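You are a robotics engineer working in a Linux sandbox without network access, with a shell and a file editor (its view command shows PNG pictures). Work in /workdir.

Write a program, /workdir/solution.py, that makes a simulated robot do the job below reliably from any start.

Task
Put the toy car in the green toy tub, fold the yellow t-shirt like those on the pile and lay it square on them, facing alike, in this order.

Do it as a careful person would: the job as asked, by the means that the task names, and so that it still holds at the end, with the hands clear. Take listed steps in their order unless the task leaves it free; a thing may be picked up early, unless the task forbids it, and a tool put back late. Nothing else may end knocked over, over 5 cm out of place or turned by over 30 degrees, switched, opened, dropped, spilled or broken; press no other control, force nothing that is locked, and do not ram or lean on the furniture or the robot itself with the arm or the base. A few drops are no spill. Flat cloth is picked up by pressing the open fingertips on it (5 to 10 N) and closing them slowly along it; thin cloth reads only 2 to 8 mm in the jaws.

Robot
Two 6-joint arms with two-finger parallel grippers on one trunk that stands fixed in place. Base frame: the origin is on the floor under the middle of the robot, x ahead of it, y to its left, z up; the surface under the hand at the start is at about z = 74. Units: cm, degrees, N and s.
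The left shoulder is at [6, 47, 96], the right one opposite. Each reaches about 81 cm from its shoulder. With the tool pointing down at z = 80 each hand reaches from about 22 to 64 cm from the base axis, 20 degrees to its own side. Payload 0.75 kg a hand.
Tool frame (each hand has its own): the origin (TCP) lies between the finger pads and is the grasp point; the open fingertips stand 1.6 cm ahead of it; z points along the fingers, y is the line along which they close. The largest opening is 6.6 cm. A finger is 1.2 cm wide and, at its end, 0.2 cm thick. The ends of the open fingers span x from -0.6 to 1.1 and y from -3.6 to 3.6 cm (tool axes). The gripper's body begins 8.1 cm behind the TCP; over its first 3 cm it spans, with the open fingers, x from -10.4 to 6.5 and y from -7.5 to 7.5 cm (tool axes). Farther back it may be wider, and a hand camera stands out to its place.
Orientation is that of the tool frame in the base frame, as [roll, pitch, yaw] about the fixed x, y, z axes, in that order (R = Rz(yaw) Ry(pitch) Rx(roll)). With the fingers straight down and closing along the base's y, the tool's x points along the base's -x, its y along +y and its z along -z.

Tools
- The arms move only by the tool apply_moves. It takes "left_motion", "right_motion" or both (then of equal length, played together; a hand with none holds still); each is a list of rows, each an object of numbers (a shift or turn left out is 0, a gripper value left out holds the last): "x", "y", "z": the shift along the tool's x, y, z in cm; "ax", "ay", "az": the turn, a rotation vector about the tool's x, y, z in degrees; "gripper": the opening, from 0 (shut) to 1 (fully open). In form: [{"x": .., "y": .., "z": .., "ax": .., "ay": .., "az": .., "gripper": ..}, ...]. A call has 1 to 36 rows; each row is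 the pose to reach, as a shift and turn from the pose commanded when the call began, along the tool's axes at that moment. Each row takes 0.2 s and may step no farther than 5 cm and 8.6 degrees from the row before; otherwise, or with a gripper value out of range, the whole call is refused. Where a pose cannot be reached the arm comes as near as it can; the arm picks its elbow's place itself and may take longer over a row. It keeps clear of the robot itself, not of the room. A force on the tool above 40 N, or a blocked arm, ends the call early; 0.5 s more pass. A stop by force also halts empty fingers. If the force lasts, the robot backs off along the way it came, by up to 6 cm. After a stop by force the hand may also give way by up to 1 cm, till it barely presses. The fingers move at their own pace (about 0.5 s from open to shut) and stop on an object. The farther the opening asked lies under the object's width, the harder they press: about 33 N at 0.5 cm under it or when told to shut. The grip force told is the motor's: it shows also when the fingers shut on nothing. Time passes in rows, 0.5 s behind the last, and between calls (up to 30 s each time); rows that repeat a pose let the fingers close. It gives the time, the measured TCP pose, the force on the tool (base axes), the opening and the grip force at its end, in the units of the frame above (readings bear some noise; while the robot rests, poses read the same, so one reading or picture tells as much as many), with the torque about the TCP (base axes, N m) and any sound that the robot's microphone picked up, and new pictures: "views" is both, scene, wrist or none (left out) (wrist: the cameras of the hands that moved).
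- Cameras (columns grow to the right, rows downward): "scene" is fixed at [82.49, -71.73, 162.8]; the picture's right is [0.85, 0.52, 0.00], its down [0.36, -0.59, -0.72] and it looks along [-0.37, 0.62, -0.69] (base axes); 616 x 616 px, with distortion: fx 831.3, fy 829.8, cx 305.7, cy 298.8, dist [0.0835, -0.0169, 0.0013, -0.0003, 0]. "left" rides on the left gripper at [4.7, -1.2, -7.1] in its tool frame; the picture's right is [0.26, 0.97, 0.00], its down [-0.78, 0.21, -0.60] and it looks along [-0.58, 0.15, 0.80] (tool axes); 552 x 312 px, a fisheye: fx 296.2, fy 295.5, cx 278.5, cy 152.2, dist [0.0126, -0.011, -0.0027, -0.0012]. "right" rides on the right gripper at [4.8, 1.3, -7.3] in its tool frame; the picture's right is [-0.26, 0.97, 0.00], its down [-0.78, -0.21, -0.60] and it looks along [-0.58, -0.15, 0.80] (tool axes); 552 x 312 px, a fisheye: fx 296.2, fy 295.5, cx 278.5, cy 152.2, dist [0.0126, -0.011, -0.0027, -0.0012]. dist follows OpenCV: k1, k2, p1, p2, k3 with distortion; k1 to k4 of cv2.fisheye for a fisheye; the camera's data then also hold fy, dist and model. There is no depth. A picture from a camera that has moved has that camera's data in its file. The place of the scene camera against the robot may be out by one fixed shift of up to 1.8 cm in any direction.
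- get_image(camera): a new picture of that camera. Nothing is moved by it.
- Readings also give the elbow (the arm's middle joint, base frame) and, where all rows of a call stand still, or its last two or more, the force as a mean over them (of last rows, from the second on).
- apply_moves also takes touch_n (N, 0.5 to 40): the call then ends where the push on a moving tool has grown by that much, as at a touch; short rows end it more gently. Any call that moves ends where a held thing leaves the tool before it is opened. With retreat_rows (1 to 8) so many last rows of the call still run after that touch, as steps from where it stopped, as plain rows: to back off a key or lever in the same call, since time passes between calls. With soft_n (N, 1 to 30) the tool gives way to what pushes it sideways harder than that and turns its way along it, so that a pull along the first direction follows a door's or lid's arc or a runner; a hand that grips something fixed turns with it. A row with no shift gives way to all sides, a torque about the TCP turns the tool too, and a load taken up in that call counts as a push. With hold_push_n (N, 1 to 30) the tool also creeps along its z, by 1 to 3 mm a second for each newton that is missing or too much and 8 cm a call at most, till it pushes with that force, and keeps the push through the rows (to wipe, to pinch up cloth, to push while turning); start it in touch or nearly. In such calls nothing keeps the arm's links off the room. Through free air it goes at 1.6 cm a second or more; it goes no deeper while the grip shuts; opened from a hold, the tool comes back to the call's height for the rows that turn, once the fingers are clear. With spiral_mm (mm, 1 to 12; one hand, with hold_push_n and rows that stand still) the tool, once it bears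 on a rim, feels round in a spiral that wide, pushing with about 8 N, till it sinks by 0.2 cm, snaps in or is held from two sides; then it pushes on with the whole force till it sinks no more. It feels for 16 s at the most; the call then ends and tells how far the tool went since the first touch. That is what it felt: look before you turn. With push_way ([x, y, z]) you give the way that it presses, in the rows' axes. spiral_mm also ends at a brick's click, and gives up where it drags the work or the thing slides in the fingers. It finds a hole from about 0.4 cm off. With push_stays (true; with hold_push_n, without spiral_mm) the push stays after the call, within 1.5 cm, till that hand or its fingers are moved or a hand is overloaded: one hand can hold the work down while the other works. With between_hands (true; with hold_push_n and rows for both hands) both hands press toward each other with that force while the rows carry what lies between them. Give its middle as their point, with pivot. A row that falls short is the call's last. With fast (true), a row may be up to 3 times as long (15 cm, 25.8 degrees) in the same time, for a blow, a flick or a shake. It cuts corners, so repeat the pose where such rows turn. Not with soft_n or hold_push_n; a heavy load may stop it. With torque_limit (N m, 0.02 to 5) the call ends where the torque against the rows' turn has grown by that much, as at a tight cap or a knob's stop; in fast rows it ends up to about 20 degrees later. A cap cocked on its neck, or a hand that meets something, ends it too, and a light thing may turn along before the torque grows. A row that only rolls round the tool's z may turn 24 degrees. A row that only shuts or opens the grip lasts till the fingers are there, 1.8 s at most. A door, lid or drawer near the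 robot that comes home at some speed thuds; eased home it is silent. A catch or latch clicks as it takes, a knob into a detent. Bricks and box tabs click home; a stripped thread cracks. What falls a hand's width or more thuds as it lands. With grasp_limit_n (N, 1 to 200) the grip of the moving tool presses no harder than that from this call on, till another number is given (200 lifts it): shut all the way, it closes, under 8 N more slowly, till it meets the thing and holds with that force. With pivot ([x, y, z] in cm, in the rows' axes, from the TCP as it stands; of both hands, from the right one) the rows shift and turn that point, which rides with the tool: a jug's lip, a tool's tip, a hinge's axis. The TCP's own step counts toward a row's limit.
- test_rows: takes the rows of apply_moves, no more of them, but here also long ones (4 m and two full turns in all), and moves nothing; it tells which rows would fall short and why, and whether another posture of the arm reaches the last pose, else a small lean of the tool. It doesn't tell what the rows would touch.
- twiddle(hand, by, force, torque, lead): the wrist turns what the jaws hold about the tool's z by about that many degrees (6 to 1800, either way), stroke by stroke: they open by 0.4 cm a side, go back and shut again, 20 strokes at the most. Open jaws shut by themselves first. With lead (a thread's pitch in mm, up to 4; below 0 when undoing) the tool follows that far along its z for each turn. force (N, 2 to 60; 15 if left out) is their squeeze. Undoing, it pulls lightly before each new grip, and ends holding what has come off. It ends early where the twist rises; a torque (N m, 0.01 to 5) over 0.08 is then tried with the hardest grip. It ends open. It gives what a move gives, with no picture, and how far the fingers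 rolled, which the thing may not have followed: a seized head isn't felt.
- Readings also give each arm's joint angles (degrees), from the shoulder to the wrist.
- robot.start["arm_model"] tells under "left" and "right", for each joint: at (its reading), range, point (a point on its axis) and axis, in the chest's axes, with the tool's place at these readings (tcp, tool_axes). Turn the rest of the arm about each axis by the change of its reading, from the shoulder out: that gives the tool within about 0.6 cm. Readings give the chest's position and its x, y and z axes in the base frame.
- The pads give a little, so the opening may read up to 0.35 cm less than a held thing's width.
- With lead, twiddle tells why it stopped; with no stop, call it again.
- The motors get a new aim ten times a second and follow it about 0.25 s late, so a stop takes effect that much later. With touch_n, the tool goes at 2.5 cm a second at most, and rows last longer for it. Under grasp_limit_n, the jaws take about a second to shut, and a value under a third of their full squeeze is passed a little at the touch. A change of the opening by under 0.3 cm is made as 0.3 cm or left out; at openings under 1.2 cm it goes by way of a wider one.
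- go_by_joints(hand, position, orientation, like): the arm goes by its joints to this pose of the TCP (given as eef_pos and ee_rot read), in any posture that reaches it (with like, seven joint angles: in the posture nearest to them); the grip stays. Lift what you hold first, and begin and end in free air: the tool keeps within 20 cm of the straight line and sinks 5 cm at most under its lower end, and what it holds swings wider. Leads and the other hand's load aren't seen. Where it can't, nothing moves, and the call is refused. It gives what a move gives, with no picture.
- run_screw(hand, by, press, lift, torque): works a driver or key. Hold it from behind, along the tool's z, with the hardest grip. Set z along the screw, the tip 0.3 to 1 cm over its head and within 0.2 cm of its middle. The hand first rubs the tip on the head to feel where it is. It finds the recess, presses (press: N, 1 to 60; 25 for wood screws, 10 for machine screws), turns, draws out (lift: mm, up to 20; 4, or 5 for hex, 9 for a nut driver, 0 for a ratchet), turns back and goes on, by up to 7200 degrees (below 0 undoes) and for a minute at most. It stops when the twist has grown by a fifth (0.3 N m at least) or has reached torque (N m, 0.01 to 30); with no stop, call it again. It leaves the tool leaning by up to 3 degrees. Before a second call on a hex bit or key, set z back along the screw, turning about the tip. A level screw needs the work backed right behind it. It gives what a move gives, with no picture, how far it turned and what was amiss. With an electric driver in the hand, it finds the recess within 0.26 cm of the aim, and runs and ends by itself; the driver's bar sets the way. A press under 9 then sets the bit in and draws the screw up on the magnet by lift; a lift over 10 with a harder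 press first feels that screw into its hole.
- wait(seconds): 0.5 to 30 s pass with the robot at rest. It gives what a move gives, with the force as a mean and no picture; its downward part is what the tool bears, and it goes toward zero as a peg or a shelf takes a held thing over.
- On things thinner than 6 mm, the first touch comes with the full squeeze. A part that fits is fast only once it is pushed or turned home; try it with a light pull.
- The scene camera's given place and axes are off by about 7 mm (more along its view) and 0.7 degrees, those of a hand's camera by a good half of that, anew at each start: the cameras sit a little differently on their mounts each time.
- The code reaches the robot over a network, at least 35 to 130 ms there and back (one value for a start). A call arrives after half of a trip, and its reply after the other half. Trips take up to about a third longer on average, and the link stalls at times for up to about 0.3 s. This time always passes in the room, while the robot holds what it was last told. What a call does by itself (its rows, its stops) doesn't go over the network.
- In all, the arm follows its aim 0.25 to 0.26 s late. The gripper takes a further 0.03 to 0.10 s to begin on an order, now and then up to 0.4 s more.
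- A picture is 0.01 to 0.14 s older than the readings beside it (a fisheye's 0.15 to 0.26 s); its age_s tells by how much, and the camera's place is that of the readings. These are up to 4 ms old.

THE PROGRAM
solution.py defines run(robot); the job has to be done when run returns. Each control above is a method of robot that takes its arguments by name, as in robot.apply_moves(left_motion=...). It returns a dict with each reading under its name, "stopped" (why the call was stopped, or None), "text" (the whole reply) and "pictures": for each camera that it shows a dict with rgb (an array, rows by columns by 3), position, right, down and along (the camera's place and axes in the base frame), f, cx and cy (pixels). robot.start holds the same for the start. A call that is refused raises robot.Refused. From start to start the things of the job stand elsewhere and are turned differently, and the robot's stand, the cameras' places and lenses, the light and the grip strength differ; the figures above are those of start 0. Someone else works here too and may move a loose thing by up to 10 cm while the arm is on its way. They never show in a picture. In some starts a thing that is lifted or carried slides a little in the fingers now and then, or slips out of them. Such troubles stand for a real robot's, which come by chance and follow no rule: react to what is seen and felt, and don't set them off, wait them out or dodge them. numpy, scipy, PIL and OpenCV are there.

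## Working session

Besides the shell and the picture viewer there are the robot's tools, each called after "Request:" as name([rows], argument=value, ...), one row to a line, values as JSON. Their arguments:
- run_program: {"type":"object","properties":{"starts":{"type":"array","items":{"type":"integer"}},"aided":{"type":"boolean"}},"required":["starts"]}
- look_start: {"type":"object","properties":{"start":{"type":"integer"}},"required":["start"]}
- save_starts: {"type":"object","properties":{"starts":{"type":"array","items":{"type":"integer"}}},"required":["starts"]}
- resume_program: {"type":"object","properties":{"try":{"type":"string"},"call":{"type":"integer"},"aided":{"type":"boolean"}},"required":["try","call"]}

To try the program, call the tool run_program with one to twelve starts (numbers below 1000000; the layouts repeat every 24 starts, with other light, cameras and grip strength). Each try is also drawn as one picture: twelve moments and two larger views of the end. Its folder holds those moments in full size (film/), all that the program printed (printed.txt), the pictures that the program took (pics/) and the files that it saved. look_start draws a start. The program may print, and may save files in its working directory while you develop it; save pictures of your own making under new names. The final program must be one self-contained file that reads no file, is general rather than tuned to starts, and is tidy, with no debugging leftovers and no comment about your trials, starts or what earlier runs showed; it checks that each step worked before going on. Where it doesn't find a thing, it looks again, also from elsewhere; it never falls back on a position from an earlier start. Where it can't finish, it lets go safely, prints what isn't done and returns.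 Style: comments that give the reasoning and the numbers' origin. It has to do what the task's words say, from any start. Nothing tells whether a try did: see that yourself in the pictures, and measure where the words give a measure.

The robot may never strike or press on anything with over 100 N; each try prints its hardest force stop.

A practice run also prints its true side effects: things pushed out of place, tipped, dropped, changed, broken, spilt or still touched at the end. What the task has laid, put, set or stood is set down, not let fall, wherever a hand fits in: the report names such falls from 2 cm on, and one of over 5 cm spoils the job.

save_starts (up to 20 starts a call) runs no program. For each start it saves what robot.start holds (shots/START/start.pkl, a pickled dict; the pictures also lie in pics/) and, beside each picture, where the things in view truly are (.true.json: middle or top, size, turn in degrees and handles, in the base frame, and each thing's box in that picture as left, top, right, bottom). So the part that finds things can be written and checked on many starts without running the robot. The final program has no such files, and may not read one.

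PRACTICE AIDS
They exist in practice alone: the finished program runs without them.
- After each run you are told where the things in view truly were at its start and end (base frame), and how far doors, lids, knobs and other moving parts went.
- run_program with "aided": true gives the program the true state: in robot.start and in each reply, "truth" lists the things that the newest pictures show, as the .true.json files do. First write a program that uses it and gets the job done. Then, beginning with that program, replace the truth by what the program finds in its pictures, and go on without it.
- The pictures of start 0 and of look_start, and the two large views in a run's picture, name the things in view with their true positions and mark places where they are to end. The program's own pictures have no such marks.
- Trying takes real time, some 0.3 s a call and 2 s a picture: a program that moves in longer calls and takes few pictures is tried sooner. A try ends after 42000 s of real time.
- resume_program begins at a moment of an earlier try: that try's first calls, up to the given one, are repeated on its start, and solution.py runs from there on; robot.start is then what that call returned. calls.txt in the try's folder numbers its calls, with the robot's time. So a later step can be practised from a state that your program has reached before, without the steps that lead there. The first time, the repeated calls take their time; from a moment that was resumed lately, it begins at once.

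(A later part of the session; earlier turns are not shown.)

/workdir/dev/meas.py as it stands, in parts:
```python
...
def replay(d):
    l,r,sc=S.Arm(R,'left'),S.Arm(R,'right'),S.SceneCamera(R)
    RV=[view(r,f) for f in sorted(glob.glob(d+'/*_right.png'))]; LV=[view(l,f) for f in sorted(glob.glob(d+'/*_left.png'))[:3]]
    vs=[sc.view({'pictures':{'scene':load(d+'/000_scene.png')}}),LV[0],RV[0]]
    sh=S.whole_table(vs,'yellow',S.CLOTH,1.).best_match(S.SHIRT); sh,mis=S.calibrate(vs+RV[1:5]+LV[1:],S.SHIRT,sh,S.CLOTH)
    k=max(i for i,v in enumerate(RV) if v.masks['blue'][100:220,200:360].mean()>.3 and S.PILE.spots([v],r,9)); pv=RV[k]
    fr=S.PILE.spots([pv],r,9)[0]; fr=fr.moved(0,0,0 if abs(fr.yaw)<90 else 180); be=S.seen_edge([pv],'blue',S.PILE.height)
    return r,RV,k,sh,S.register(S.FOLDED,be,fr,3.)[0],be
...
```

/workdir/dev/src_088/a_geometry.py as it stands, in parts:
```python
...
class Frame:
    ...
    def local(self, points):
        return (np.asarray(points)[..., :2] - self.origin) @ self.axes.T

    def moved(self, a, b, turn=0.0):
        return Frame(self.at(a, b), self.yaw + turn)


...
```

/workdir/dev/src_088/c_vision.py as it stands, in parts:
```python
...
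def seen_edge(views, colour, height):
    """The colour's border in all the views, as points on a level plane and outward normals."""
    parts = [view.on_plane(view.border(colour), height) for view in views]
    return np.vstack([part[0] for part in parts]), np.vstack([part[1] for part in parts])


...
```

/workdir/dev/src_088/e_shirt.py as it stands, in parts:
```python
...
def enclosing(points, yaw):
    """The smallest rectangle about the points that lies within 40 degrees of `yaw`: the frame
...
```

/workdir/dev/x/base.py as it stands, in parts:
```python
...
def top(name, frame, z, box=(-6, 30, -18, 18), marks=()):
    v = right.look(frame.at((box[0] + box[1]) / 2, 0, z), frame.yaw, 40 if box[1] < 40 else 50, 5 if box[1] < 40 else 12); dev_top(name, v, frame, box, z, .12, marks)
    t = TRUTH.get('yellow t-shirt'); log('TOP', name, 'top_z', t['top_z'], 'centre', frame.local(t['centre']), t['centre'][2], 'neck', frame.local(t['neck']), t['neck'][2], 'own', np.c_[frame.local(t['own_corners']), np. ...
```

```bash
cd /workdir; cat dev/src/e_shirt.py
```

```text
# ---------------------------------------------------------------- the shirt

CLOTH = TABLE + 0.25        # top of the flat shirt
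PLY = 0.08                  # what one ply adds to the opening of the shut jaws
# The flat shirt's outline as measured on it: `a` from the middle of the hem, `b` across.
SHIRT = mirrored([(0, 0), (0, 16.62), (26.4, 16.6), (24.9, 20.5), (34.3, 26.4), (39.85, 16.7),
                  (44.3, 6.3), (45.1, 5.45), (43.8, 2.9), (43.55, 0)])
SLEEVES = {-1: SHIRT[2:6], 1: SHIRT[14:18]}     # by side: -1 is right, 1 is left
COLLAR = SHIRT[6:14]
# The outline of a shirt of the pile, about its middle, with the collar at the far end.
FOLDED = mirrored([(-10.85, 0), (-10.65, 5.5), (-10.1, 7.7), (-9, 8.3), (0, 8.8), (8, 8.95), (9.15, 8.2),
                   (10, 6), (10.85, 5), (10.15, 3), (9.85, 0)])
STATIONS = np.arange(2.0, 41.0, 4.0)            # where along the shirt its side edges are measured


def side_profile(edge, frame, side, stations):
    """How far out the cloth reaches on that side at each station; nan where it isn't seen."""
    points, normals = frame.local(edge[0]), edge[1] @ frame.axes.T
    points = points[(side * normals[:, 1] > 0.4) & (np.abs(points[:, 1]) < 32)]
    groups = [side * points[np.abs(points[:, 0] - a) < 2, 1] for a in stations]
    return np.array([np.percentile(group, 75) if len(group) > 3 else np.nan for group in groups])


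def end_of(edge, frame, way, across=(0, 7)):
    """Where the cloth ends toward `way` (1 far, -1 near) in a band of |b|; nan if it isn't seen."""
    points, normals = frame.local(edge[0]), edge[1] @ frame.axes.T
    band = (np.abs(points[:, 1]) >= across[0]) & (np.abs(points[:, 1]) <= across[1])
    ends = points[(way * normals[:, 0] > 0.5) & band & (np.abs(points[:, 0] - 22) < 45), 0]
    return float(np.median(ends)) if len(ends) > 5 else np.nan


def centred(edge, frame, stations):
    """The frame moved onto the line midway between the two side edges."""
    for _ in range(2):
        middle = (side_profile(edge, frame, 1, stations) - side_profile(edge, frame, -1, stations)) / 2
        seen = np.isfinite(middle)
        if seen.sum() >= 3:
            slope, offset = theilslopes(middle[seen], stations[seen])[:2]
            frame = frame.moved(0, offset, np.degrees(np.arctan(slope)))
    return frame


def enclosing(points, yaw):
    """The smallest rectangle about the points that lies within 40 degrees of `yaw`: the frame
    at its middle, its length and its width."""
    def box(frame):
        low, high = np.percentile(frame.local(points), [0.5, 99.5], axis=0)     # without strays
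        return frame.moved(*(low + high) / 2), *(high - low)

    return min((box(Frame([0, 0], yaw + turn)) for turn in np.arange(-40, 40, 0.5)), key=lambda b: b[1] * b[2])


def rolled(pose):
    """By how many degrees the line of the jaws is off the level."""
    return np.degrees(np.arcsin(pose[1][2, 1]))


class ShirtJob:
    """Folds the shirt and lays it on the pile."""

    MARGIN = 0.8    # the outer fingertip stands this far inside the edge; both have to be on cloth
    REACH = 69.0    # how far from the shoulder the leaning hand can pinch on the table
    SPINE = 12.0    # the packet is turned over about a line this far left of the pile's middle:
                    # half a shirt's width, and 3 for it to rise to the pile's top
    GRIP = 11.6     # it is held this far from its near end, which is half its length
    ROLL = 55.0     # rolled any farther, the gripper's body would touch the table
    LEAN = 20.0     # leaning any farther while it rolls, the wrist would pass its stretched posture

    def __init__(self, arm, scene, shirt, views):
        self.arm, self.scene, self.shirt, self.views = arm, scene, shirt, views
        self.outline = SHIRT        # the part of the outline that still lies as it is known
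        self.front = min(shirt.at(a, b)[0] for a, b in SHIRT)       # the table is known to reach this near
        self.pile = self.pile_view = self.right_fold = self.edge = None

    def fold(self):
        self.find_pile()
        self.fold_side(-1)
        self.draw_near()
        self.fold_side(1)
        self.fold_hem()

    def lay(self):
        self.find_pile()
        self.put_on_pile()
        self.square_up()

    def distance(self, point):
        """How far from the shoulder the point lies, seen from above."""
        return np.linalg.norm((point - self.arm.shoulder)[:2])

    # -- looking

    def find_pile(self):
        """The pile's frame: at its middle, `a` toward the collar."""
        self.pile_view = self.scene.picture()
        frame, view = PILE.locate(self.arm, [self.pile_view, self.arm.picture()] + self.views, 44)
        edge = seen_edge([view], "blue", PILE.height)
        # The collar's end is hollow: its tips stand 0.8 beyond the back of the neck.
        hollow = [end_of(edge, frame, way, (3.5, 6)) - end_of(edge, frame, way, (0, 2.5)) for way in (1, -1)]
        self.pile = register(FOLDED, edge, frame.moved(0, 0, 0 if sum(hollow) > 0 else 180), 3.0)[0]
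        self.arm.obstacles[PILE] = self.pile
        log('PILE', self.pile.origin, self.pile.yaw, 0, np.array(hollow)); dev_truth('folded blue t-shirt')  #DEV
        dev_top('pile', view, self.pile, (-17, 17, -17, 17), PILE.height, .1, MARKS)  #DEV

    def look_at(self, a, b, distance=50.0):
        return self.arm.look(self.shirt.at(a, b), self.shirt.yaw, distance, 12)

    def track(self, *views):
        """Follow the shirt's sliding. Returns its seen edge."""
        edge = seen_edge(views, "yellow", CLOTH + 0.1)
        fit = register(self.outline, edge, self.shirt)
        if fit[1] < 0.4:            # someone may have moved it, by up to 10 cm
            fit = max([fit] + [register(self.outline, edge, self.shirt.moved(*7 * heading(way)[:2]))
                               for way in range(0, 360, 45)], key=lambda fit: fit[1])
        self.shirt = fit[0]
        log('TRACK', self.shirt.origin, self.shirt.yaw, fit[1]); dev_truth('yellow t-shirt', self.shirt)  #DEV
        return edge

    # -- handling cloth

    def set_on(self, point, yaw, opening, force, roll=0.0):
        """Press the open fingertips on the cloth, the jaws closing across the azimuth `yaw`."""
        arm = self.arm
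        tip, axes = arm.level_stance(point + 0.4 * UP, yaw, roll)
        arm.travel(arm.raised((tip, axes), tip[2] + 4), opening=opening)
        arm.move((tip + 0.3 * UP, axes), step=2, rest=1)
        aim = tip + 0.3 * UP + arm.shortfall(tip) * [1, 1, 0]
        # The push builds up with a time constant of about a second, and not while the jaws shut.
        arm.move((aim, axes), rest=9, **arm.pushing(force))

    def holds(self):
        """Empty jaws read 0, and each ply of cloth in them 0.08."""
        return self.arm.opening() > PLY

    def pinch(self, point, yaw, opening, plies=4, force=6, roll=0.0):
        """Pinch up a ridge; one of the shirt's back and front puts four plies in the jaws.
        Returns where the fingertips stood, or None."""
        arm = self.arm
        self.set_on(point, yaw, opening, force, roll)
        if not arm.stay(6, opening=0, grasp_limit_n=30, **arm.pushing(force)):
            arm.stay(4)             # the rising ridge can be taken for a lost grip, which ends the call
        return self.lift(plies)

    def scoop_point(self, edge):
        """Where the jaws' middle is when the lower fingertip, 3.5 from it, is on the table 1.2
        outside the left edge that the frame `edge` lies on."""
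        roll = np.radians(self.ROLL)
        return edge.at(0, 1.2 - 3.5 * np.cos(roll), TABLE + 3.5 * np.sin(roll))

    def scoop(self, edge, depth, plies):
        """Slide the lower finger `depth` under that edge and shut the jaws. Unlike a pinch, this
        hardly shifts the layers. Returns as `pinch`."""
        arm = self.arm
        self.set_on(self.scoop_point(edge), edge.yaw, JAWS, 3, -self.ROLL)
        # An aim 0.3 under the touch keeps the fingertip just on the table.
        tip, axes = np.append(arm.goal()[0][:2], arm.pose()[0][2] - 0.3), arm.goal()[1]
        lower = -np.sign(axes[2, 1]) * axes[:, 1]
        arm.move((tip, axes), step=0.4, rest=1)
        tip = tip - (1.2 + depth) * edge.left
        for _ in range(7):          # a fingertip that bears on the table sticks: ease it off until it slides
            arm.move((tip, axes), step=0.7)
            log('LOW', edge.local(arm.pose()[0] + 3.5 * lower))  #DEV
            if edge.local(arm.pose()[0] + 3.5 * lower)[1] < 1.0 - depth:
                break
            tip = tip + 0.3 * UP
        # The hand makes up for most of the lower finger's travel, lest that finger plough the cloth up.
        for opening in np.linspace(JAWS, 0, 7)[1:]:
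            shift = 0.7 * (JAWS - opening) / 2 * lower + 0.1 * UP
            arm.move((tip + shift, axes), opening=opening, grasp_limit_n=30)
        arm.stay(3, opening=0, grasp_limit_n=30)
        return self.lift(plies)

    def lift(self, plies):
        """Lift the shut jaws a little, and let go again if they hold fewer than `plies`."""
        arm = self.arm
        tip, axes = arm.pose()[0], arm.goal()[1]
        arm.move((np.append(arm.goal()[0][:2], tip[2] + 1.5), axes), step=1)
        for _ in range(2):          # jaws that dragged on the table stop short of their 30 N: shut them anew
            if arm.squeeze() < (15 if plies < 7 else 10):       # a whole packet may fall apart meanwhile
                arm.stay(1, opening=0.55)
                arm.stay(2, opening=0)
        log('PINCH', arm.opening(), arm.squeeze())  #DEV
        if arm.opening() > (plies - 0.7) * PLY:
            return tip
        self.let_go(4.0)
        return None

    def lead(self, poses, step=2.0, turn=7.0):
        """Lead the held cloth through the poses. Returns whether it is still held."""
        for _ in range(3):
            if self.arm.move(*poses, step=step, turn=turn) or not self.holds():
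                break
            here = self.arm.pose()[0]
            nearest = int(np.argmin([np.linalg.norm(tip - here) for tip, _ in poses]))
            poses = poses[min(nearest + 1, len(poses) - 1):]
        return self.holds()

    def let_go(self, opening=3.0):
        """Open, and draw the fingers off along their length."""
        arm = self.arm
        arm.stay(3, opening=opening)
        tip, axes = arm.goal()
        way = [arm.tilted(tip - back * axes[:, 2] + up * UP, axes, 58.5)[1] for back, up in ((4, 0), (4, 4))]
        arm.move(*[pose for pose in way if pose], step=2)

    def slide(self, wanted, touch, turn, force=4):
        """Press the open fingertips on the point `touch` (a, b, height) of the shirt and slide
        it along the table into the frame `wanted`. The jaws close across its azimuth plus `turn`."""
        arm, frame = self.arm, self.shirt
        self.set_on(frame.at(*touch), frame.yaw + turn, JAWS, force)
        grip = frame.local(arm.pose()[0])
        slack = arm.goal()[0] - frame.at(*grip)
        shift, swing = wanted.origin - frame.origin, wrap(wanted.yaw - frame.yaw)
        frames = [Frame(frame.origin + shift * t, frame.yaw + swing * t) for t in np.linspace(0, 1, 5)[1:]]
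        way = [arm.level_stance(place.at(*grip) + slack, place.yaw + turn) for place in frames]
        arm.move(*way, step=1.2, turn=3, rest=1, **arm.pushing(force))
        tip, axes = arm.goal()
        log('short', arm.shortfall(wanted.at(*grip)))  #DEV
        arm.move((tip + arm.shortfall(wanted.at(*grip)) * [1, 1, 0], axes), step=0.6, rest=1, **arm.pushing(force))
        arm.move(arm.raised((arm.pose()[0], axes), TABLE + 7), step=1.5)
        self.shirt = wanted

    def stroke(self, frame, way, height, opening=JAWS):
        """Draw the fingertips, side by side and `height` over the table, from the frame's origin
        to `way` on its left."""
        def pose(b, up):
            return self.arm.level_stance(frame.at(0, b, TABLE + height + up), frame.yaw + 90)

        self.arm.travel(pose(0, 4.5), opening=opening)
        self.arm.move(pose(0, 2), step=1.5, rest=1)
        sag = np.clip(self.arm.shortfall(pose(0, 2)[0])[2], -0.3, 1.5)
        self.arm.move(pose(0, sag), step=1.0, rest=1)
        log('STROKE', self.pile.local(frame.origin)[0], way, height + sag, self.arm.pose()[0][2] - TABLE)  #DEV
        self.arm.move(pose(way, sag), step=0.8)
        self.arm.move(pose(way, 5.5), step=1.5)

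    def turn_over(self, start, end, height, yaws, roll):
        """The poses of an arch from `start` to `end`. The hand rolls over with the flap, or the
        cloth beyond the pinch would stay doubled back; a higher arch would lift the crease."""
        return [self.arm.stance(start + (end - start) * t + UP * height * min(1, 1.15 * np.sin(np.pi * t)),
                                yaws[0] + (yaws[1] - yaws[0]) * t, roll * min(1, 1.3 * t))
                for t in np.linspace(0, 1, 13)[2:]]

    # -- folding

    def fold_side(self, side):
        """Turn the hem's corner over, then lead the sleeve across, which takes the side along.
        Each look shows which of the two still lies out."""
        corner_tries = sleeve_tries = 0
        for _ in range(9):
            views = [self.look_at(19, 4 if side < 0 else 0)]
            profile = side_profile(self.track(*views), self.shirt, side, STATIONS)
            if sleeve_tries and np.isnan(profile[6:]).sum() > 1:        # a finger hides the sleeve
                views.append(self.look_at(32, side * 15, 38))
                profile = side_profile(self.track(*views), self.shirt, side, STATIONS)
            hem, sleeve = np.nanmax([0, *profile[:2]]), np.nanmax([0, *profile[6:]])
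            log('PROFILE', side, profile.round(1).tolist()); dev_top('side%d' % side, views[0], self.shirt)  #DEV
            self.outline = SHIRT[6:] if side < 0 else np.vstack([self.right_fold, COLLAR])
            # Folded parts end at 9, unfolded ones at 16.6 and 26. A narrow pinch creases the cloth
            # least but may take its upper ply alone, so each further try is wider.
            if hem > 12.5 or not corner_tries:
                edge = hem if 12.5 < hem < 15.5 else SHIRT[-2, 1]
                self.turn_corner(side, edge, min(JAWS, 4.5 + 0.7 * corner_tries))
                corner_tries += 1
            elif not 0 < sleeve < 15 or not sleeve_tries:
                self.turn_sleeve(side, views[0], min(JAWS, 3.5 + 0.7 * sleeve_tries))
                sleeve_tries += 1
            else:
                break
        else:
            raise Unfinished("the shirt's %s side could not be folded" % ("left" if side > 0 else "right"))
        if side < 0:
            seen = np.isfinite(profile)
            self.right_fold = np.vstack([(0, 0), (0, 1 - profile[seen][0]), np.c_[STATIONS, -profile][seen]])
            self.outline = np.vstack([self.right_fold, SHIRT[6:]])

    def turn_corner(self, side, edge, opening):
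        """Turn the corner of the hem, which reaches out to `edge`, onto the back."""
        shirt = self.shirt
< truncated lines 281-312 >
...+ pull, side * (2 * crease - inner[1]), TABLE + 3.6)
            yaws = self.shirt.yaw + side * cuff.yaw * np.array([1, -1])
            self.lead(self.turn_over(start, end, 0.23 * np.linalg.norm(end - start), yaws, side * 60))
            self.let_go()

    def draw_near(self):
        """Slide the shirt to the right until its left cuff is in reach, or the pile is near.
        The hand draws at the folded edge, level with the shirt's middle: pushed cloth buckles."""
        for _ in range(2):
            cuff = (self.shirt.at(32, 22) - self.arm.shoulder)[:2]
            needed = cuff[1] - np.sqrt(max(self.REACH ** 2 - cuff[0] ** 2, 0))
            corners = self.shirt.local([self.pile.at(a, b) for a, b in FOLDED])
            room = -corners[:, 1].max() - PILE.width / 2 - 3.5
            log('DRAG needed', needed, 'room', room)  #DEV
            way = min(needed, room)
            if way < 2.5:
                return
            self.slide(Frame(self.shirt.origin - [0, way], self.shirt.yaw), (21.2, -6.5, CLOTH), 90)
            self.track(self.look_at(19, 4))

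    def measure_strip(self):
        """Put the shirt's frame on the axis of the folded strip. Returns how far off its neck is."""
        view = self.look_at(17, 0)
        edge = seen_edge([view], "yellow", CLOTH + 0.2)
        strip = centred(edge, self.shirt, STATIONS)
        hem, neck = end_of(edge, strip, -1, (0, 4)), end_of(edge, strip, 1, (0, 3))
        if np.isnan(hem + neck):
            raise Unfinished("the ends of the folded strip were not seen")
        self.shirt = strip.moved(hem, 0)
        log('STRIP', self.shirt.origin, strip.yaw, 'neck', neck - hem, 'width', (side_profile(edge, self.shirt, 1, STATIONS) + side_profile(edge, self.shirt, -1, STATIONS)).round(1).tolist()); dev_top('strip', view, self.shirt); dev_truth('yellow t-shirt', self.shirt)  #DEV
        return neck - hem

    def close_flaps(self):
        """Brush both flaps inward at the hem, from just inside their creases to the middle. At 1.6
        over the table the fingertips lay down what stands up, and hardly shift the strip."""
        self.measure_strip()
        for side in (-1, 1):
            self.stroke(self.shirt.moved(3.5, side * 6.5), -side * 6.5, 1.6, 3.0)

    def fold_hem(self):
        """Lead the hem up to the collar. The shirt's frame then lies at the packet's middle."""
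        # The jaws close along the strip, the outer fingertip 0.9 beyond the hem: so they take
        # both flaps with the body, and leave no loose end. Fewer than six plies in them mean
        # that the flaps gape, and would fall open on the way.
        opening, bite, plies = 5.4, 1.8, 6
        for _ in range(7):
            neck, strip = self.measure_strip(), self.shirt
            if neck < 30:           # the strip is 43.5 long, the packet half of that
                self.shirt = strip.moved(neck / 2, 0)
                return
            # The gripper's body needs room, and a fingertip beyond the table's edge would catch on it.
            crowded = max(STAND[0] + 10.1 - strip.at(bite, 0)[0], self.front - 0.9 - strip.origin[0])
            if crowded > 0:
                self.slide(strip.moved(crowded + 1, 0), (30, 0, TABLE + 1), 0)
                continue
            start = self.pinch(strip.at(bite, 0), strip.yaw + 90, opening, plies, 7, -5)
            if start is not None:
                # The pinch stops 7.6 short of its mirror image: the sweep takes the hem 6 farther,
                # and it has to end under the collar so that it doesn't show.
                self.turn_hem(strip, strip.local(start)[0], neck - bite - 7.6)
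            if start is None and plies == 6:
                self.close_flaps()
            else:                   # should the hem be missed or slip out, take more of it
                opening, bite = JAWS, bite + 0.7
            plies = 4
        raise Unfinished("the hem could not be folded up")

    def turn_hem(self, strip, start, goal):
        """Lead the held hem along the strip in a high arch, from which it hangs straight."""
        def pose(a, height, most=70):
            """The fingers point back along the trailing cloth as far as the reach allows. They turn
            about the hem's own line alone: any twist flips one of its corners over."""
            # The hem veers 1.2 to the right, as the grip on the packet will draw it that far to the left.
            tip = strip.at(a, -1.2 * min(1, (a - start) / span), TABLE + height)
            turns = (tool(strip.yaw + 90, 0, roll) for roll in range(most, -62, -2))
            return next(((tip, axes) for axes in turns if self.arm.reaches(tip, axes)), None)

        span = goal - start
        # The arch rises 12 over a ramp up to the packet's top, and never lifts more cloth than it has passed.
        arch = [pose(start + span * t, 0.3 + 3.7 * t + min(12 * min(1, 1.3 * np.sin(np.pi * t)), t * span),
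                     int(70 * min(1, 5 * t))) for t in np.linspace(0, 1, 17)[1:]]
        arch = [step for step in arch + [pose(goal, 3)] if step]
        log('ARCH', [(round(np.degrees(np.arctan2(-w[1][:, 2] @ strip.ahead, -w[1][2, 2]))), round(np.degrees(np.arcsin(-w[1][2, 0]))), round(np.degrees(np.arcsin(-w[1][:, 0] @ strip.ahead)))) for w in [self.arm.goal()] + arch[1::2]])  #DEV
        self.lead(arch, step=1.5)
        # The pinched ridge would fall back on itself, so the opening fingers sweep it on forward.
        self.arm.move(pose(goal + 1.2, 3) or arch[-1], opening=3.0, step=0.6, rest=1)
        sweep = [pose(goal + a, height) for a, height in ((3, 3), (4.5, 3), (6, 3), (7, 8))]
        log('SWEEP', [bool(x) for x in sweep], len(arch))  #DEV
        self.arm.move(*[step for step in sweep if step], step=1.2)

    # -- laying on the pile

    def measure_packet(self, height):
        """Find the folded shirt: its frame then lies at its middle. Returns its length and width."""
        view = self.arm.look(self.shirt.at(0, 0, height), self.shirt.yaw, 44, 5)
        points, normals = seen_edge([view], "yellow", height)
        near = np.linalg.norm(points - self.shirt.origin, axis=1) < 28
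        if near.sum() < 100:
            raise Unfinished("the folded shirt was lost from sight")
        self.edge = points[near], normals[near]
        self.shirt, length, width = enclosing(points[near], self.shirt.yaw)
        log('PACKET', self.shirt.origin, self.shirt.yaw, 'size', length, width); dev_truth('yellow t-shirt', self.shirt)  #DEV
        dev_top('laid' if height > TABLE + 3 else 'packet', view, self.shirt, (-18, 18, -18, 18), height, .1)  #DEV
        return length, width

    def lean_of(self, pose, frame):
        """By how many degrees the fingers point along the frame."""
        return np.degrees(np.arcsin(pose[1][:, 2] @ frame.ahead))

    def swung(self, angle):
        """The pile's frame, turned about the middle of the spine."""
        return self.pile.moved(0, self.SPINE, angle).moved(0, -self.SPINE)

    def left_page(self):
        """The frame beside the pile from which a turn about the spine brings the packet onto it.
        It is swung toward the robot if the hand would else have to lean too far at its left edge."""
        for angle in range(0, 17, 2):
            page = self.swung(angle).moved(0, 2 * self.SPINE)
            pose = self.arm.level_stance(self.scoop_point(page.moved(0, 9)), page.yaw, -self.ROLL)
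            if self.lean_of(pose, page) < self.LEAN - 1:
                break
        log('SWING', angle, self.lean_of(pose, page))  #DEV
        return page

    def line_up(self):
        """Slide the packet until it lies beside the pile, like the left page of an open book.
        Returns its length and width."""
        for tries_left in (3, 2, 1, 0):
            length, width = self.measure_packet(TABLE + 1)
            if self.scene.picture().shows_moved("blue", self.pile_view):
                log('PILE MOVED')  #DEV
                self.find_pile()
            wanted = self.left_page().moved(length / 2 + FOLDED[0, 0], 0)       # the near ends agree
            off, turn = wanted.local(self.shirt.origin), wrap(self.shirt.yaw - wanted.yaw)
            log('LINE', off, turn)  #DEV
            # The hand makes up for an error across, but the trailing edge keeps one along.
            if not tries_left or (np.all(np.abs(off) < [0.8, 2.0]) and abs(turn) < 3):
                return length, width
            self.slide(wanted, (-4.5, 0, TABLE + 1.2), 0)

    def put_on_pile(self):
        """Take the packet by the middle of its left edge, where it has eight plies, and turn it over."""
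        for depth in (1.8, 2.5, 3.0, 3.5):      # the deeper the grip, the more it creases
            length, width = self.line_up()
            along = self.GRIP - length / 2
            out = np.nanmin([width / 2, *side_profile(self.edge, self.shirt, 1, [along])])
            log('OUT', out, width / 2)  #DEV
            start = self.scoop(self.shirt.moved(along, out), depth, 7 if depth < 3 else 4)
            if start is not None and self.page_turn(start):
                return
        raise Unfinished("the folded shirt could not be taken up")

    def page_turn(self, start):
        """Turn the packet, taken up at `start`, over onto the pile. Returns whether it got there."""
        arm, pile = self.arm, self.pile
        swing, offset = wrap(self.shirt.yaw - pile.yaw), self.shirt.local(start)[1]
        (a, b), along = self.swung(swing).local(start), FOLDED[0, 0] + self.GRIP
        # A lean that the reach asked for is kept, or the packet would be twisted in its plane.
        lean = min(self.LEAN, self.lean_of(arm.goal(), self.shirt))

        def pose(frame, across, height, roll=self.ROLL):
            tip = frame.at(along, across, TABLE + height)
            # Fingers that can't roll so far out press the cloth down on the pile, so they stay higher.
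            lost = abs(roll - rolled(arm.stance(tip, frame.yaw, roll, lean, 8)))
            return arm.stance(tip + 1.3 * lost / self.ROLL * UP, frame.yaw, roll, lean, 8)

        # Dragged by its edge the packet turns 2 degrees to the left; a hand that has to tilt to
        # reach the far side of the pile turns it to the right by about that tilt, and draws it on.
        last = pose(pile, -offset - 0.7, 8.5)
        tilt = self.lean_of(last, pile) - lean
        target = pile.moved(-0.1 * tilt, 0, 0.9 * tilt - 2)
        # Going 2.2 too far and back unrolls the edge, but only fingers that lie flat push it back.
        flat = np.clip((rolled(last) - 25) / 20, 0, 1)
        far = -offset - 0.3 - 0.85 * flat
        # The arch stays lower than the packet is wide: hanging free, its flaps would fall open.
        way = [pose(self.swung(swing * share).moved((a - along) * share, 0), b - gone, height, roll)
               for share, gone, height, roll in ((1, 0, 4.5, -40), (2 / 3, 4, 8.5, 10), (1 / 3, 12, 10.5, self.ROLL))]
        way += [pose(target, *mark) for mark in ((6, 12.5), (-1, 12), (far, 8.8), (far + 2.2 * flat, 7.5))]
        log('BIAS', tilt, 0.9 * tilt - 2)  #DEV
        log('ROLLS', [round(np.degrees(np.arcsin(w[1][2, 1]))) for w in way], 'lean', lean, 'offset', offset)  #DEV
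        log('TWIST', round(pile.yaw), [round(np.degrees(np.arctan2(w[1][:, 2] @ pile.ahead, -w[1][:, 0] @ pile.ahead))) for w in [arm.goal()] + way], 'yaw', [round(np.degrees(np.arcsin(w[1][:, 1] @ pile.ahead))) for w in [arm.goal()] + way], 'swing', swing)  #DEV
        dev_shear('scooped', self.shirt)  #DEV
        arrived = self.lead(way, step=1.5) or pile.local(arm.pose()[0])[1] < 0
        dev_shear('turned', pile)  #DEV
        log('END off', pile.local(arm.pose()[0]), arm.pose()[0][2] - TABLE, arm.opening())  #DEV
        # The lower finger stays where it is as the jaws open, lest it drag the lower half out.
        tip, axes = arm.goal()
        tip = tip + 1.6 * np.sign(axes[2, 1]) * axes[:, 1]
        arm.move((tip, axes), opening=4.0, step=1.2, rest=2)
        dev_shear('opened', pile)  #DEV
        arm.move(*[arm.raised((tip - out * pile.left, axes), tip[2] + up) for out, up in ((3, 0.5), (4, 6))],
                 step=1.5)
        return arrived

    def square_up(self):
        """The grip leaves the upper half dented and a little to the left of the lower one.
        Stroke it to the right until its shoulders lie over the pile's, and check the result."""
        pile, half_width = self.pile, FOLDED[:, 1].max()
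        height, before = 5.6, np.inf            # 1.4 over the pile's top, the fingers just take hold
        for strokes in range(5):
            self.shirt = pile
            length, width = self.measure_packet(TABLE + 5.2)    # it is widest 1 over the pile's top
            # The left edge tells best where the upper half lies. On the right the lower half may peep
            # out, so only the very shoulder counts there, which is rounded off by 0.3.
            near, off = np.nan_to_num(side_profile(self.edge, pile, 1, [-7, 7]) - half_width)
            overhang = np.nanmax([0, *side_profile(self.edge, pile, -1, [9.5]) + 0.3 - half_width])
            left, right = (side_profile(self.edge, pile, side, [-7, -3.5, 0, 3.5, 7]) - half_width for side in (1, -1))  #DEV
            view = self.arm.picture(); log('RESULT', pile.local(self.shirt.origin), 'size', length, width, left, right)  #DEV
            dev_top('end', view, pile, (-18, 18, -18, 18), TABLE + 5.2, .1, MARKS)  #DEV
            # A stroke moves the shoulders by about 0.7. The first smooths out the dent, so it is made
            # if that leaves them within the task's 2.5. Once they stand out alike on both sides,
            # more strokes would only shear the cloth.
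            if strokes == 4 or off < (overhang + 0.7 if strokes else 0.7 - 2.5):
                break
            if before - off < 0.25:             # the last one hardly touched
                height = max(height - 0.5, 4.8)
            # Stroke nearer the end that lies farther off. Strokes over 3 long wrinkle the cloth.
            along = np.clip(3 * (off - near) - 2, -4, 2.5)
            self.stroke(pile.moved(along, -5), -np.clip(1.8 + 0.7 * off, 1.5, 2.8), height)
            before = off
        self.check(length, width)

    def check(self, length, width):
        """Compare the shirt's size with the pile's, and how far the two reach in each direction:
        that shows a shift, a turn and a tucked-in corner alike."""
        ways = np.array([heading(way)[:2] for way in range(0, 360, 15)]).T
        reach = np.percentile(self.pile.local(self.edge[0]) @ ways, 99.5, axis=0)       # without strays
        worst = np.abs(reach - (FOLDED @ ways).max(0)).max()
        report = "is folded to %.1f x %.1f cm and lies within %.1f cm of the pile's edges" % (length, width, worst)
        if max(worst, abs(length - PILE.length), abs(width - PILE.width)) > 2.5:        # the task's measure
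            raise Unfinished("it " + report)
        print("The shirt %s." % report)
```

```bash
cd /workdir && cat dev/src/f_run.py; cat dev/xr2.py; cat dev/seq.py; cat dev/meas.py; ls dev/x; ls keep | wc -l
```

```text
# ---------------------------------------------------------------- the job

def calibration_views(left, right, shirt):
    """Views of the shirt from many sides: a joint's offset shows only if they differ in its angle."""
    stops = {right: ((20, 0, 0, 48, 15), (28, 10, 35, 36, 30), (12, -10, 80, 36, 5), (30, -16, -35, 32, 5)),
             left: ((14, 10, -75, 38, 25), (28, 18, -25, 34, 10))}
    views = []
    for arm, other in ((right, None), (left, right)):
        if other:
            other.park()
        views += [arm.look(shirt.at(a, b), shirt.yaw + turn, distance, slant)
                  for a, b, turn, distance, slant in stops[arm]]
    return views


def survey(robot, left, right, scene):
    """Find the flat shirt, and use its known outline to calibrate both arms and the cameras.

    Returns the shirt's frame and the views.
    """
    views = [owner.view(robot.start) for owner in (scene, left, right)]
    for place in search_places(right):
        plan = whole_table(views, "yellow", CLOTH, 1.0)
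        if (plan.votes > 0).sum() > 400:        # a quarter of the flat shirt
            shirt = plan.best_match(SHIRT)
            views += calibration_views(left, right, shirt)
            shirt, misfits = calibrate(views, SHIRT, shirt, CLOTH)
            log('CALIB', np.round(misfits, 1), right.fault.round(1), shirt.origin, shirt.yaw); dev_truth('yellow t-shirt', shirt)  #DEV
            if np.median(misfits) < 2:          # a true fit leaves about half a pixel
                return shirt, views
            left.fault, right.fault, scene.fault = (0 * owner.fault for owner in (left, right, scene))
        left.park()
        views = [scene.picture(), right.look(np.append(place, CLOTH), 0, 50)]
    raise Unfinished("the flat shirt was not found")


def run(robot):
    dev_start(robot)  #DEV
    left, right, scene = Arm(robot, "left"), Arm(robot, "right"), SceneCamera(robot)
    CAMS.append(scene); ARMS.append(left); RIGHT.append(right)  #DEV
    left_to_do = "putting the car in the tub, folding the shirt and laying it on the pile"
    try:
        shirt, views = survey(robot, left, right, scene)
        right.obstacles[TUB] = CarJob(left, scene).run()
        left_to_do = "folding the shirt and laying it on the pile"
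        left.park()
        job = ShirtJob(right, scene, shirt, views)
        job.fold()
        left_to_do = "laying the folded shirt square on the pile"
        job.lay()
    except (Unfinished, robot.Refused) as trouble:
        print("Not done: %s (%s)" % (left_to_do, trouble))
        log('NOT DONE', trouble)  #DEV
    for arm in (right, left):
        try:
            arm.park()
        except (Unfinished, robot.Refused) as trouble:
            print("The %s hand could not be moved clear (%s)" % (arm.side, trouble))
"""xr2.py run start exp V : as xr.py, for the end of a final-build try (state from its pictures)"""
import sys,glob,pickle,base64,os
sys.path.insert(0,'/workdir/dev'); import meas
run,start,exp,V=sys.argv[1:5]
first=pickle.load(open(f'/workdir/shots/{int(start)%24}/start.pkl','rb'))
first={k:v for k,v in first.items() if k!='pictures'}|{'pictures':{c:{'position':list(map(float,p['position']))} for c,p in first['pictures'].items()}}
r,RV,k,sh,pile,be=meas.replay(f'/workdir/keep/{run}_start{start}'); p=[*map(float,pile.origin),float(pile.yaw)]
st=dict(first=first,fault=dict(right=list(map(float,r.fault)),left=[0]*15),size=None,pile=p,shirt=p); print(p)
if sys.argv[5:]:
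    v=[v for v in RV if v.n<=int(sys.argv[5])][-1]; fr,L,W=meas.S.enclosing(meas.S.seen_edge([v],'yellow',74.5)[0],sh.yaw); fr=fr.moved(-L/2*(L>35),0); st['shirt']=[*map(float,fr.origin),float(fr.yaw)]; print(v.n,st['shirt'],L,W)
src=''.join(open(f).read() for f in sorted(glob.glob('/workdir/dev/src/*.py')))+'\nV = '+V+'\nSTATE = %r\n'%(base64.b64encode(pickle.dumps(st,2)))+open('/workdir/dev/x/base.py').read()+open('/workdir/dev/x/'+exp+'.py').read()
compile(src,'s','exec'); open('/workdir/solution.py','w').write(src)
os.system(f'python3 /workdir/dev/dry.py {int(start)%24}')
import cv2,glob,numpy as np,sys
rows=[]
for r in sys.argv[1:]:
    d=glob.glob(f'/workdir/runs/*_start{r}')[-1] if '_' not in r else '/workdir/runs/'+r
    d=sorted(glob.glob(f'/workdir/runs/*_start{r}'))[-1] if '_' not in r else d
    fs=sorted(glob.glob(d+'/top_*_side*1.png'))[1:]+sorted(glob.glob(d+'/top_*_strip.png'))[:1]
    ims=[cv2.imread(f)[25:335,60:290] for f in fs][:8]
    c=np.hstack(ims+[ims[0]*0]*(8-len(ims))).astype(float); c=np.clip((c/np.percentile(np.hstack(ims)[...,2],95))**1.5*225,0,255).astype(np.uint8)
    cv2.putText(c,r,(3,16),0,.6,(255,255,255),2); rows.append(c)
im=np.vstack(rows); im=im[:,:np.where(im.any((0,2)))[0].max()+1]
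cv2.imwrite('/workdir/dev/s.jpg',im,[1,92])
"""Replays the calibration on a final-build run's pictures and measures the laid shirt in the pile's frame."""
import cv2,glob,json,sys,os,pickle,importlib.util,numpy as np
sp=importlib.util.spec_from_file_location('S','/workdir/dev/final_060.py'); S=importlib.util.module_from_spec(sp); sp.loader.exec_module(S)
from scipy.spatial.transform import Rotation
START=pickle.load(open(sorted(glob.glob('/workdir/shots/*/start.pkl'))[0],'rb'))
class R: start=START
def load(f):
    c=json.load(open(f[:-3]+'json')); c['rgb']=cv2.imread(f)[...,::-1].copy(); return c
def mount(arm):
    tip,ax=arm.reading(); p=START['pictures'][arm.side]
    return ax.T@(np.array(p['position'])-tip), np.array([p[k] for k in('right','down','along')])@ax
def view(arm,f):
    c=load(f); lens,M=mount(arm); C=np.array([c[k] for k in('right','down','along')]); ax=Rotation.from_matrix(C.T@M).as_matrix()
    v=S.View(c,arm,arm.gain((np.array(c['position'])-ax@lens,ax),np.array(c['position']))); v.rgb=c['rgb']; v.n=int(os.path.basename(f)[:3]); return v
def top(v,frame,z,box=(-15,15,-14,14),res=.07):
    A,B=np.meshgrid(np.arange(box[1],box[0],-res),np.arange(box[3],box[2],-res),indexing='ij')
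    P=np.dstack([frame.origin+np.dstack([A,B])@frame.axes,np.full(A.shape,z)])
    im=cv2.remap(v.rgb,v.pixels(P),None,cv2.INTER_CUBIC)[...,::-1].astype(float)
    return np.ascontiguousarray(np.clip((im/np.percentile(im[...,2],95))**1.4*230,0,255).astype(np.uint8)), lambda ab:np.c_[(box[3]-ab[:,1])/res,(box[1]-ab[:,0])/res].astype(np.int32)
def replay(d):
    l,r,sc=S.Arm(R,'left'),S.Arm(R,'right'),S.SceneCamera(R)
    RV=[view(r,f) for f in sorted(glob.glob(d+'/*_right.png'))]; LV=[view(l,f) for f in sorted(glob.glob(d+'/*_left.png'))[:3]]
    vs=[sc.view({'pictures':{'scene':load(d+'/000_scene.png')}}),LV[0],RV[0]]
    sh=S.whole_table(vs,'yellow',S.CLOTH,1.).best_match(S.SHIRT); sh,mis=S.calibrate(vs+RV[1:5]+LV[1:],S.SHIRT,sh,S.CLOTH)
    k=max(i for i,v in enumerate(RV) if v.masks['blue'][100:220,200:360].mean()>.3 and S.PILE.spots([v],r,9)); pv=RV[k]
    fr=S.PILE.spots([pv],r,9)[0]; fr=fr.moved(0,0,0 if abs(fr.yaw)<90 else 180); be=S.seen_edge([pv],'blue',S.PILE.height)
    return r,RV,k,sh,S.register(S.FOLDED,be,fr,3.)[0],be
if __name__=='__main__':
    run=sys.argv[1]; T=[]
    for d in sorted(glob.glob(f'/workdir/keep/{run}_start*')):
        s=d.split('start')[1]
        r,RV,k,sh,pile,be=replay(d); e=S.seen_edge([RV[-1]],'yellow',79.2); P=pile.local(e[0]); P=P[np.abs(P).max(1)<18]
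        fr,L,W=S.enclosing(e[0],pile.yaw); st=np.arange(-8,9,4.)
        print(s,'box %.1f x %.1f turn %.1f'%(L,W,S.wrap(fr.yaw-pile.yaw)),'mid',pile.local(fr.origin).round(1),'a',P[:,0].min().round(1),P[:,0].max().round(1),'left',S.side_profile(e,pile,1,st).round(1),'right',S.side_profile(e,pile,-1,st).round(1),'looks',len(RV)-k-1)
        if sys.argv[2:] and s not in sys.argv[2:]: continue
        im,px=top(RV[-1],pile,79.2); B=pile.local(be[0]); B=B[np.abs(B).max(1)<14]
        for p in px(B[::6]): cv2.circle(im,tuple(map(int,p)),1,(255,255,0),-1)
        for b in range(-14,15): x=px(np.array([[0,b]]))[0,0]; cv2.line(im,(int(x),im.shape[0]-(12 if b%5==0 else 6)),(int(x),im.shape[0]),(255,255,255))
        cv2.putText(im,s,(3,20),0,.7,(255,255,255),2); T.append(im)
    while len(T)%4: T.append(T[0]*0)
    cv2.imwrite('/workdir/dev/s.jpg',np.vstack([np.hstack(T[i:i+4]) for i in range(0,len(T),4)]),[1,92])
b1.py
b2.py
base.py
f1.py
f2.py
h1.py
h2.py
h3.py
h4.py
k1.py
k2.py
k3.py
p1.py
p2.py
p3.py
r1.py
r2.py
s1.py
t1.py
u1.py
v1.py
146
```

```bash
cd /workdir && cat > dev/all2.py <<'E'
"""all2.py run_start... : the right camera's looks from the strip on, seen from above"""
import sys,glob,cv2,numpy as np
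sys.path.insert(0,'/workdir/dev'); import meas
S=meas.S
def stages(d):
    r,RV,k,sh,pile,be=meas.replay(d)
    out=[]
    # the last strip view is the last one before the pile look in which the cloth is over 35 long and under 25 wide
    for i,v in enumerate(RV):
        if i<6: continue
        e=S.seen_edge([v],'yellow',75.0)
        if len(e[0])<100: continue
        fr,L,W=S.enclosing(e[0],sh.yaw)
        out.append((i,v,fr,L,W))
    strip=[o for o in out if o[0]<k and 38<o[3]<50 and o[4]<24]
    pk=[o for o in out if o[0]>strip[-1][0] and o[0]<k][:1]
    after=[o for o in out if o[0]>k]
    side=[o for o in after if pile.local(o[2].origin)[1]>12]; laid=[o for o in after if pile.local(o[2].origin)[1]<=12]
    return pile,strip,pk,side,laid
def row(d,res=.1):
    pile,strip,pk,side,laid=stages(d); T=[]
    o=strip[-1]; T.append(meas.top(o[1],o[2].moved(-9,0),74.6,res=res)[0]); T.append(meas.top(o[1],o[2].moved(9,0),74.6,res=res)[0])
    o=pk[0]; T.append(meas.top(o[1],o[2],75.5,res=res)[0])
    o=side[-1]; T.append(meas.top(o[1],o[2],75.5,res=res)[0])
    T.append(meas.top(laid[0][1],pile,79.2,res=res)[0]); T.append(meas.top(laid[-1][1],pile,79.2,res=res)[0])
    im=np.hstack(T); cv2.putText(im,d.split('start')[1]+' s%d p%d'%(len(strip),len(side)),(3,20),0,.6,(255,255,255),2); return im
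if __name__=='__main__':
    from multiprocessing import Pool
    ds=[sorted(glob.glob(f'/workdir/keep/*_start{s}'))[-1] for s in sys.argv[1:]]
    cv2.imwrite('/workdir/dev/s.jpg',np.vstack(Pool(4).map(row,ds)),[1,92])
E
time OMP_NUM_THREADS=1 python3 dev/all2.py 442 417 434 427 341; nproc; sed -n 278,315p dev/src/e_shirt.py; cat dev/x/base.py; cat dev/x/v1.py
```

```text
2
    def turn_corner(self, side, edge, opening):
        """Turn the corner of the hem, which reaches out to `edge`, onto the back."""
        shirt = self.shirt
        # The flap is drawn a little toward the hem so that it lies flat. Any more pulls a waist
        # in at the armpit, and sooner on the left side, which is folded second.
        a, pull = (5.0, 1.0) if side < 0 else (6.0, 0.4)
        start = self.pinch(shirt.at(a, side * (edge - self.MARGIN - opening / 2)), shirt.yaw, opening)
        if start is not None:
            # The inner fingertip's place is mirrored about 8, since so narrow a flap springs back by 1.
            # The flaps have to meet, so the left one makes up for a right fold that lies over 7.2 out.
            crease = 8.0 if side < 0 else 8.0 - np.clip(-self.right_fold[2, 1] - 7.2, 0, 1.2) / 2
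            inner = SHIRT[-2, 1] - self.MARGIN - opening
            end = shirt.at(a - pull, side * (2 * crease - inner), TABLE + 3)
            self.lead(self.turn_over(start, end, 3, (shirt.yaw, shirt.yaw), side * 60), step=1.5)
            self.let_go()

    def turn_sleeve(self, side, overview, opening):
        """Pinch the cuff near its upper corner and lead it to its mirror image across the crease."""
        edge = self.track(overview, self.look_at(32, side * 15, 38))
        sleeve = register(SLEEVES[side], edge, self.shirt)[0]
        log('SLEEVE', self.shirt.local(sleeve.at(30, side * 23)), sleeve.yaw - self.shirt.yaw)  #DEV
        low, high = np.abs(SHIRT[3:5])
        for along in np.arange(0.8, 0.35, -0.05):       # nearer the armpit if the arm is too short
            cuff = Frame(low + along * (high - low), azimuth(high - low))
            grasp, inner = cuff.at(0, -self.MARGIN - opening / 2), cuff.at(0, -self.MARGIN - opening)
            point = sleeve.at(grasp[0], side * grasp[1])
            if self.distance(point) < self.REACH + 1:
                break
        log('ALONG', along, np.linalg.norm((point - self.arm.shoulder)[:2]))  #DEV
        start = self.pinch(point, sleeve.yaw + side * cuff.yaw, opening)
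        if start is not None:
            # The creases lie half the pile's width out. The left flap has the right one to climb
            # over, so it is led farther across, and a little toward the collar against its slack.
            crease, pull = (9.35, -0.3) if side < 0 else (8.95, 0.4)
            end = self.shirt.at(inner[0] + pull, side * (2 * crease - inner[1]), TABLE + 3.6)
            yaws = self.shirt.yaw + side * cuff.yaw * np.array([1, -1])
            self.lead(self.turn_over(start, end, 0.23 * np.linalg.norm(end - start), yaws, side * 60))
            self.let_go()

# ---------------------------------------------------------------- experiment harness (dev only)
import base64, os
class Proxy:
    def __init__(s, robot, first): s._r, s.start = robot, first
    def __getattr__(s, k): return getattr(s._r, k)
def restore(robot):
    global left, right, scene, job
    take(robot.start); st = pickle.loads(base64.b64decode(STATE)); px = Proxy(robot, st['first'])
    left, right, scene = Arm(px, 'left'), Arm(px, 'right'), SceneCamera(px)
    r = robot.wait(seconds=.5)
    for arm in (left, right): arm.reply = r; arm.aim = arm.reading(); arm.fault = np.array(st['fault'][arm.side], float); arm.grip = min(1, r[arm.side + '_opening'] / 6.5)
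    job = ShirtJob(right, scene, Frame(st['shirt'][:2], st['shirt'][2]), []); job.pile = Frame(st['pile'][:2], st['pile'][2]); right.obstacles[PILE] = job.pile
    CAMS.append(scene); ARMS.append(left); RIGHT.append(right); P.update(dev_params(lambda a, b: (a + b) / 2, lambda *v: v[0])); P.update(V); log('VARIANT', V)
    log('RESUME', robot.start.get('time'), r['time']); return r['time'] - .5
def snap(name, point, radius=17, cams=('scene', 'left')):
    for cam in cams:
        v = {'scene': scene, 'left': left, 'right': right}[cam].picture(); pos, ax = v.camera()
        f = unit(point - pos); rt = unit(np.cross(f, UP)); dn = np.cross(f, rt); u, w = np.meshgrid(*[np.linspace(-radius, radius, 300)] * 2)
        cv2.imwrite('top_%03d_%s.png' % (len(LOG), name), cv2.remap(v.rgb, v.pixels(point + u[..., None] * rt + w[..., None] * dn), None, cv2.INTER_CUBIC)[..., ::-1])
def observer(point, where):
    f = unit(point - where); sight = unit(-left.lens); off = np.degrees(np.arctan2(-sight[0], sight[2]))
    left.travel((np.array(where, float), tool(azimuth(f), np.degrees(np.arccos(-f[2])) - off)), opening=JAWS)
def top(name, frame, z, box=(-6, 30, -18, 18), marks=()):
    v = right.look(frame.at((box[0] + box[1]) / 2, 0, z), frame.yaw, 40 if box[1] < 40 else 50, 5 if box[1] < 40 else 12); dev_top(name, v, frame, box, z, .12, marks)
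    t = TRUTH.get('yellow t-shirt'); log('TOP', name, 'top_z', t['top_z'], 'centre', frame.local(t['centre']), t['centre'][2], 'neck', frame.local(t['neck']), t['neck'][2], 'own', np.c_[frame.local(t['own_corners']), np.array(t['own_corners'])[:, 2]].round(1).tolist(), 'corners', frame.local(t['corners']).round(1).tolist()); return v

def see(name):
    pile = job.shirt = job.pile
    print(job.measure_packet(TABLE + 5.2))
    log('PROF', *[(side_profile(job.edge, pile, s, np.arange(-8, 9, 2.)) - 8.95).round(1).tolist() for s in (1, -1)])
    dev_top(name, right.picture(), pile, (-15, 15, -14, 14), TABLE + 5.2, .08, MARKS)
    t = TRUTH.get('yellow t-shirt'); log('TOP', name, 'top_z', t['top_z'], 'centre', pile.local(t['centre']), t['centre'][2], 'own', np.c_[pile.local(t['own_corners']), np.array(t['own_corners'])[:, 2]].round(1).tolist())
    return np.nan_to_num(side_profile(job.edge, pile, 1, [-7, 7]) - 8.95)
def run(robot):
    restore(robot); near, off = see('a')
    for i in range(2):
        job.stroke(job.pile.moved(P.get('a', np.clip(3 * (off - near) - 2, -4, 2.5)), P.get('b', -5)), -1.5, 5.6); near, off = see('b%d' % i)
    right.park()
real	0m5.334s
user	0m7.896s
sys	0m0.511s
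```

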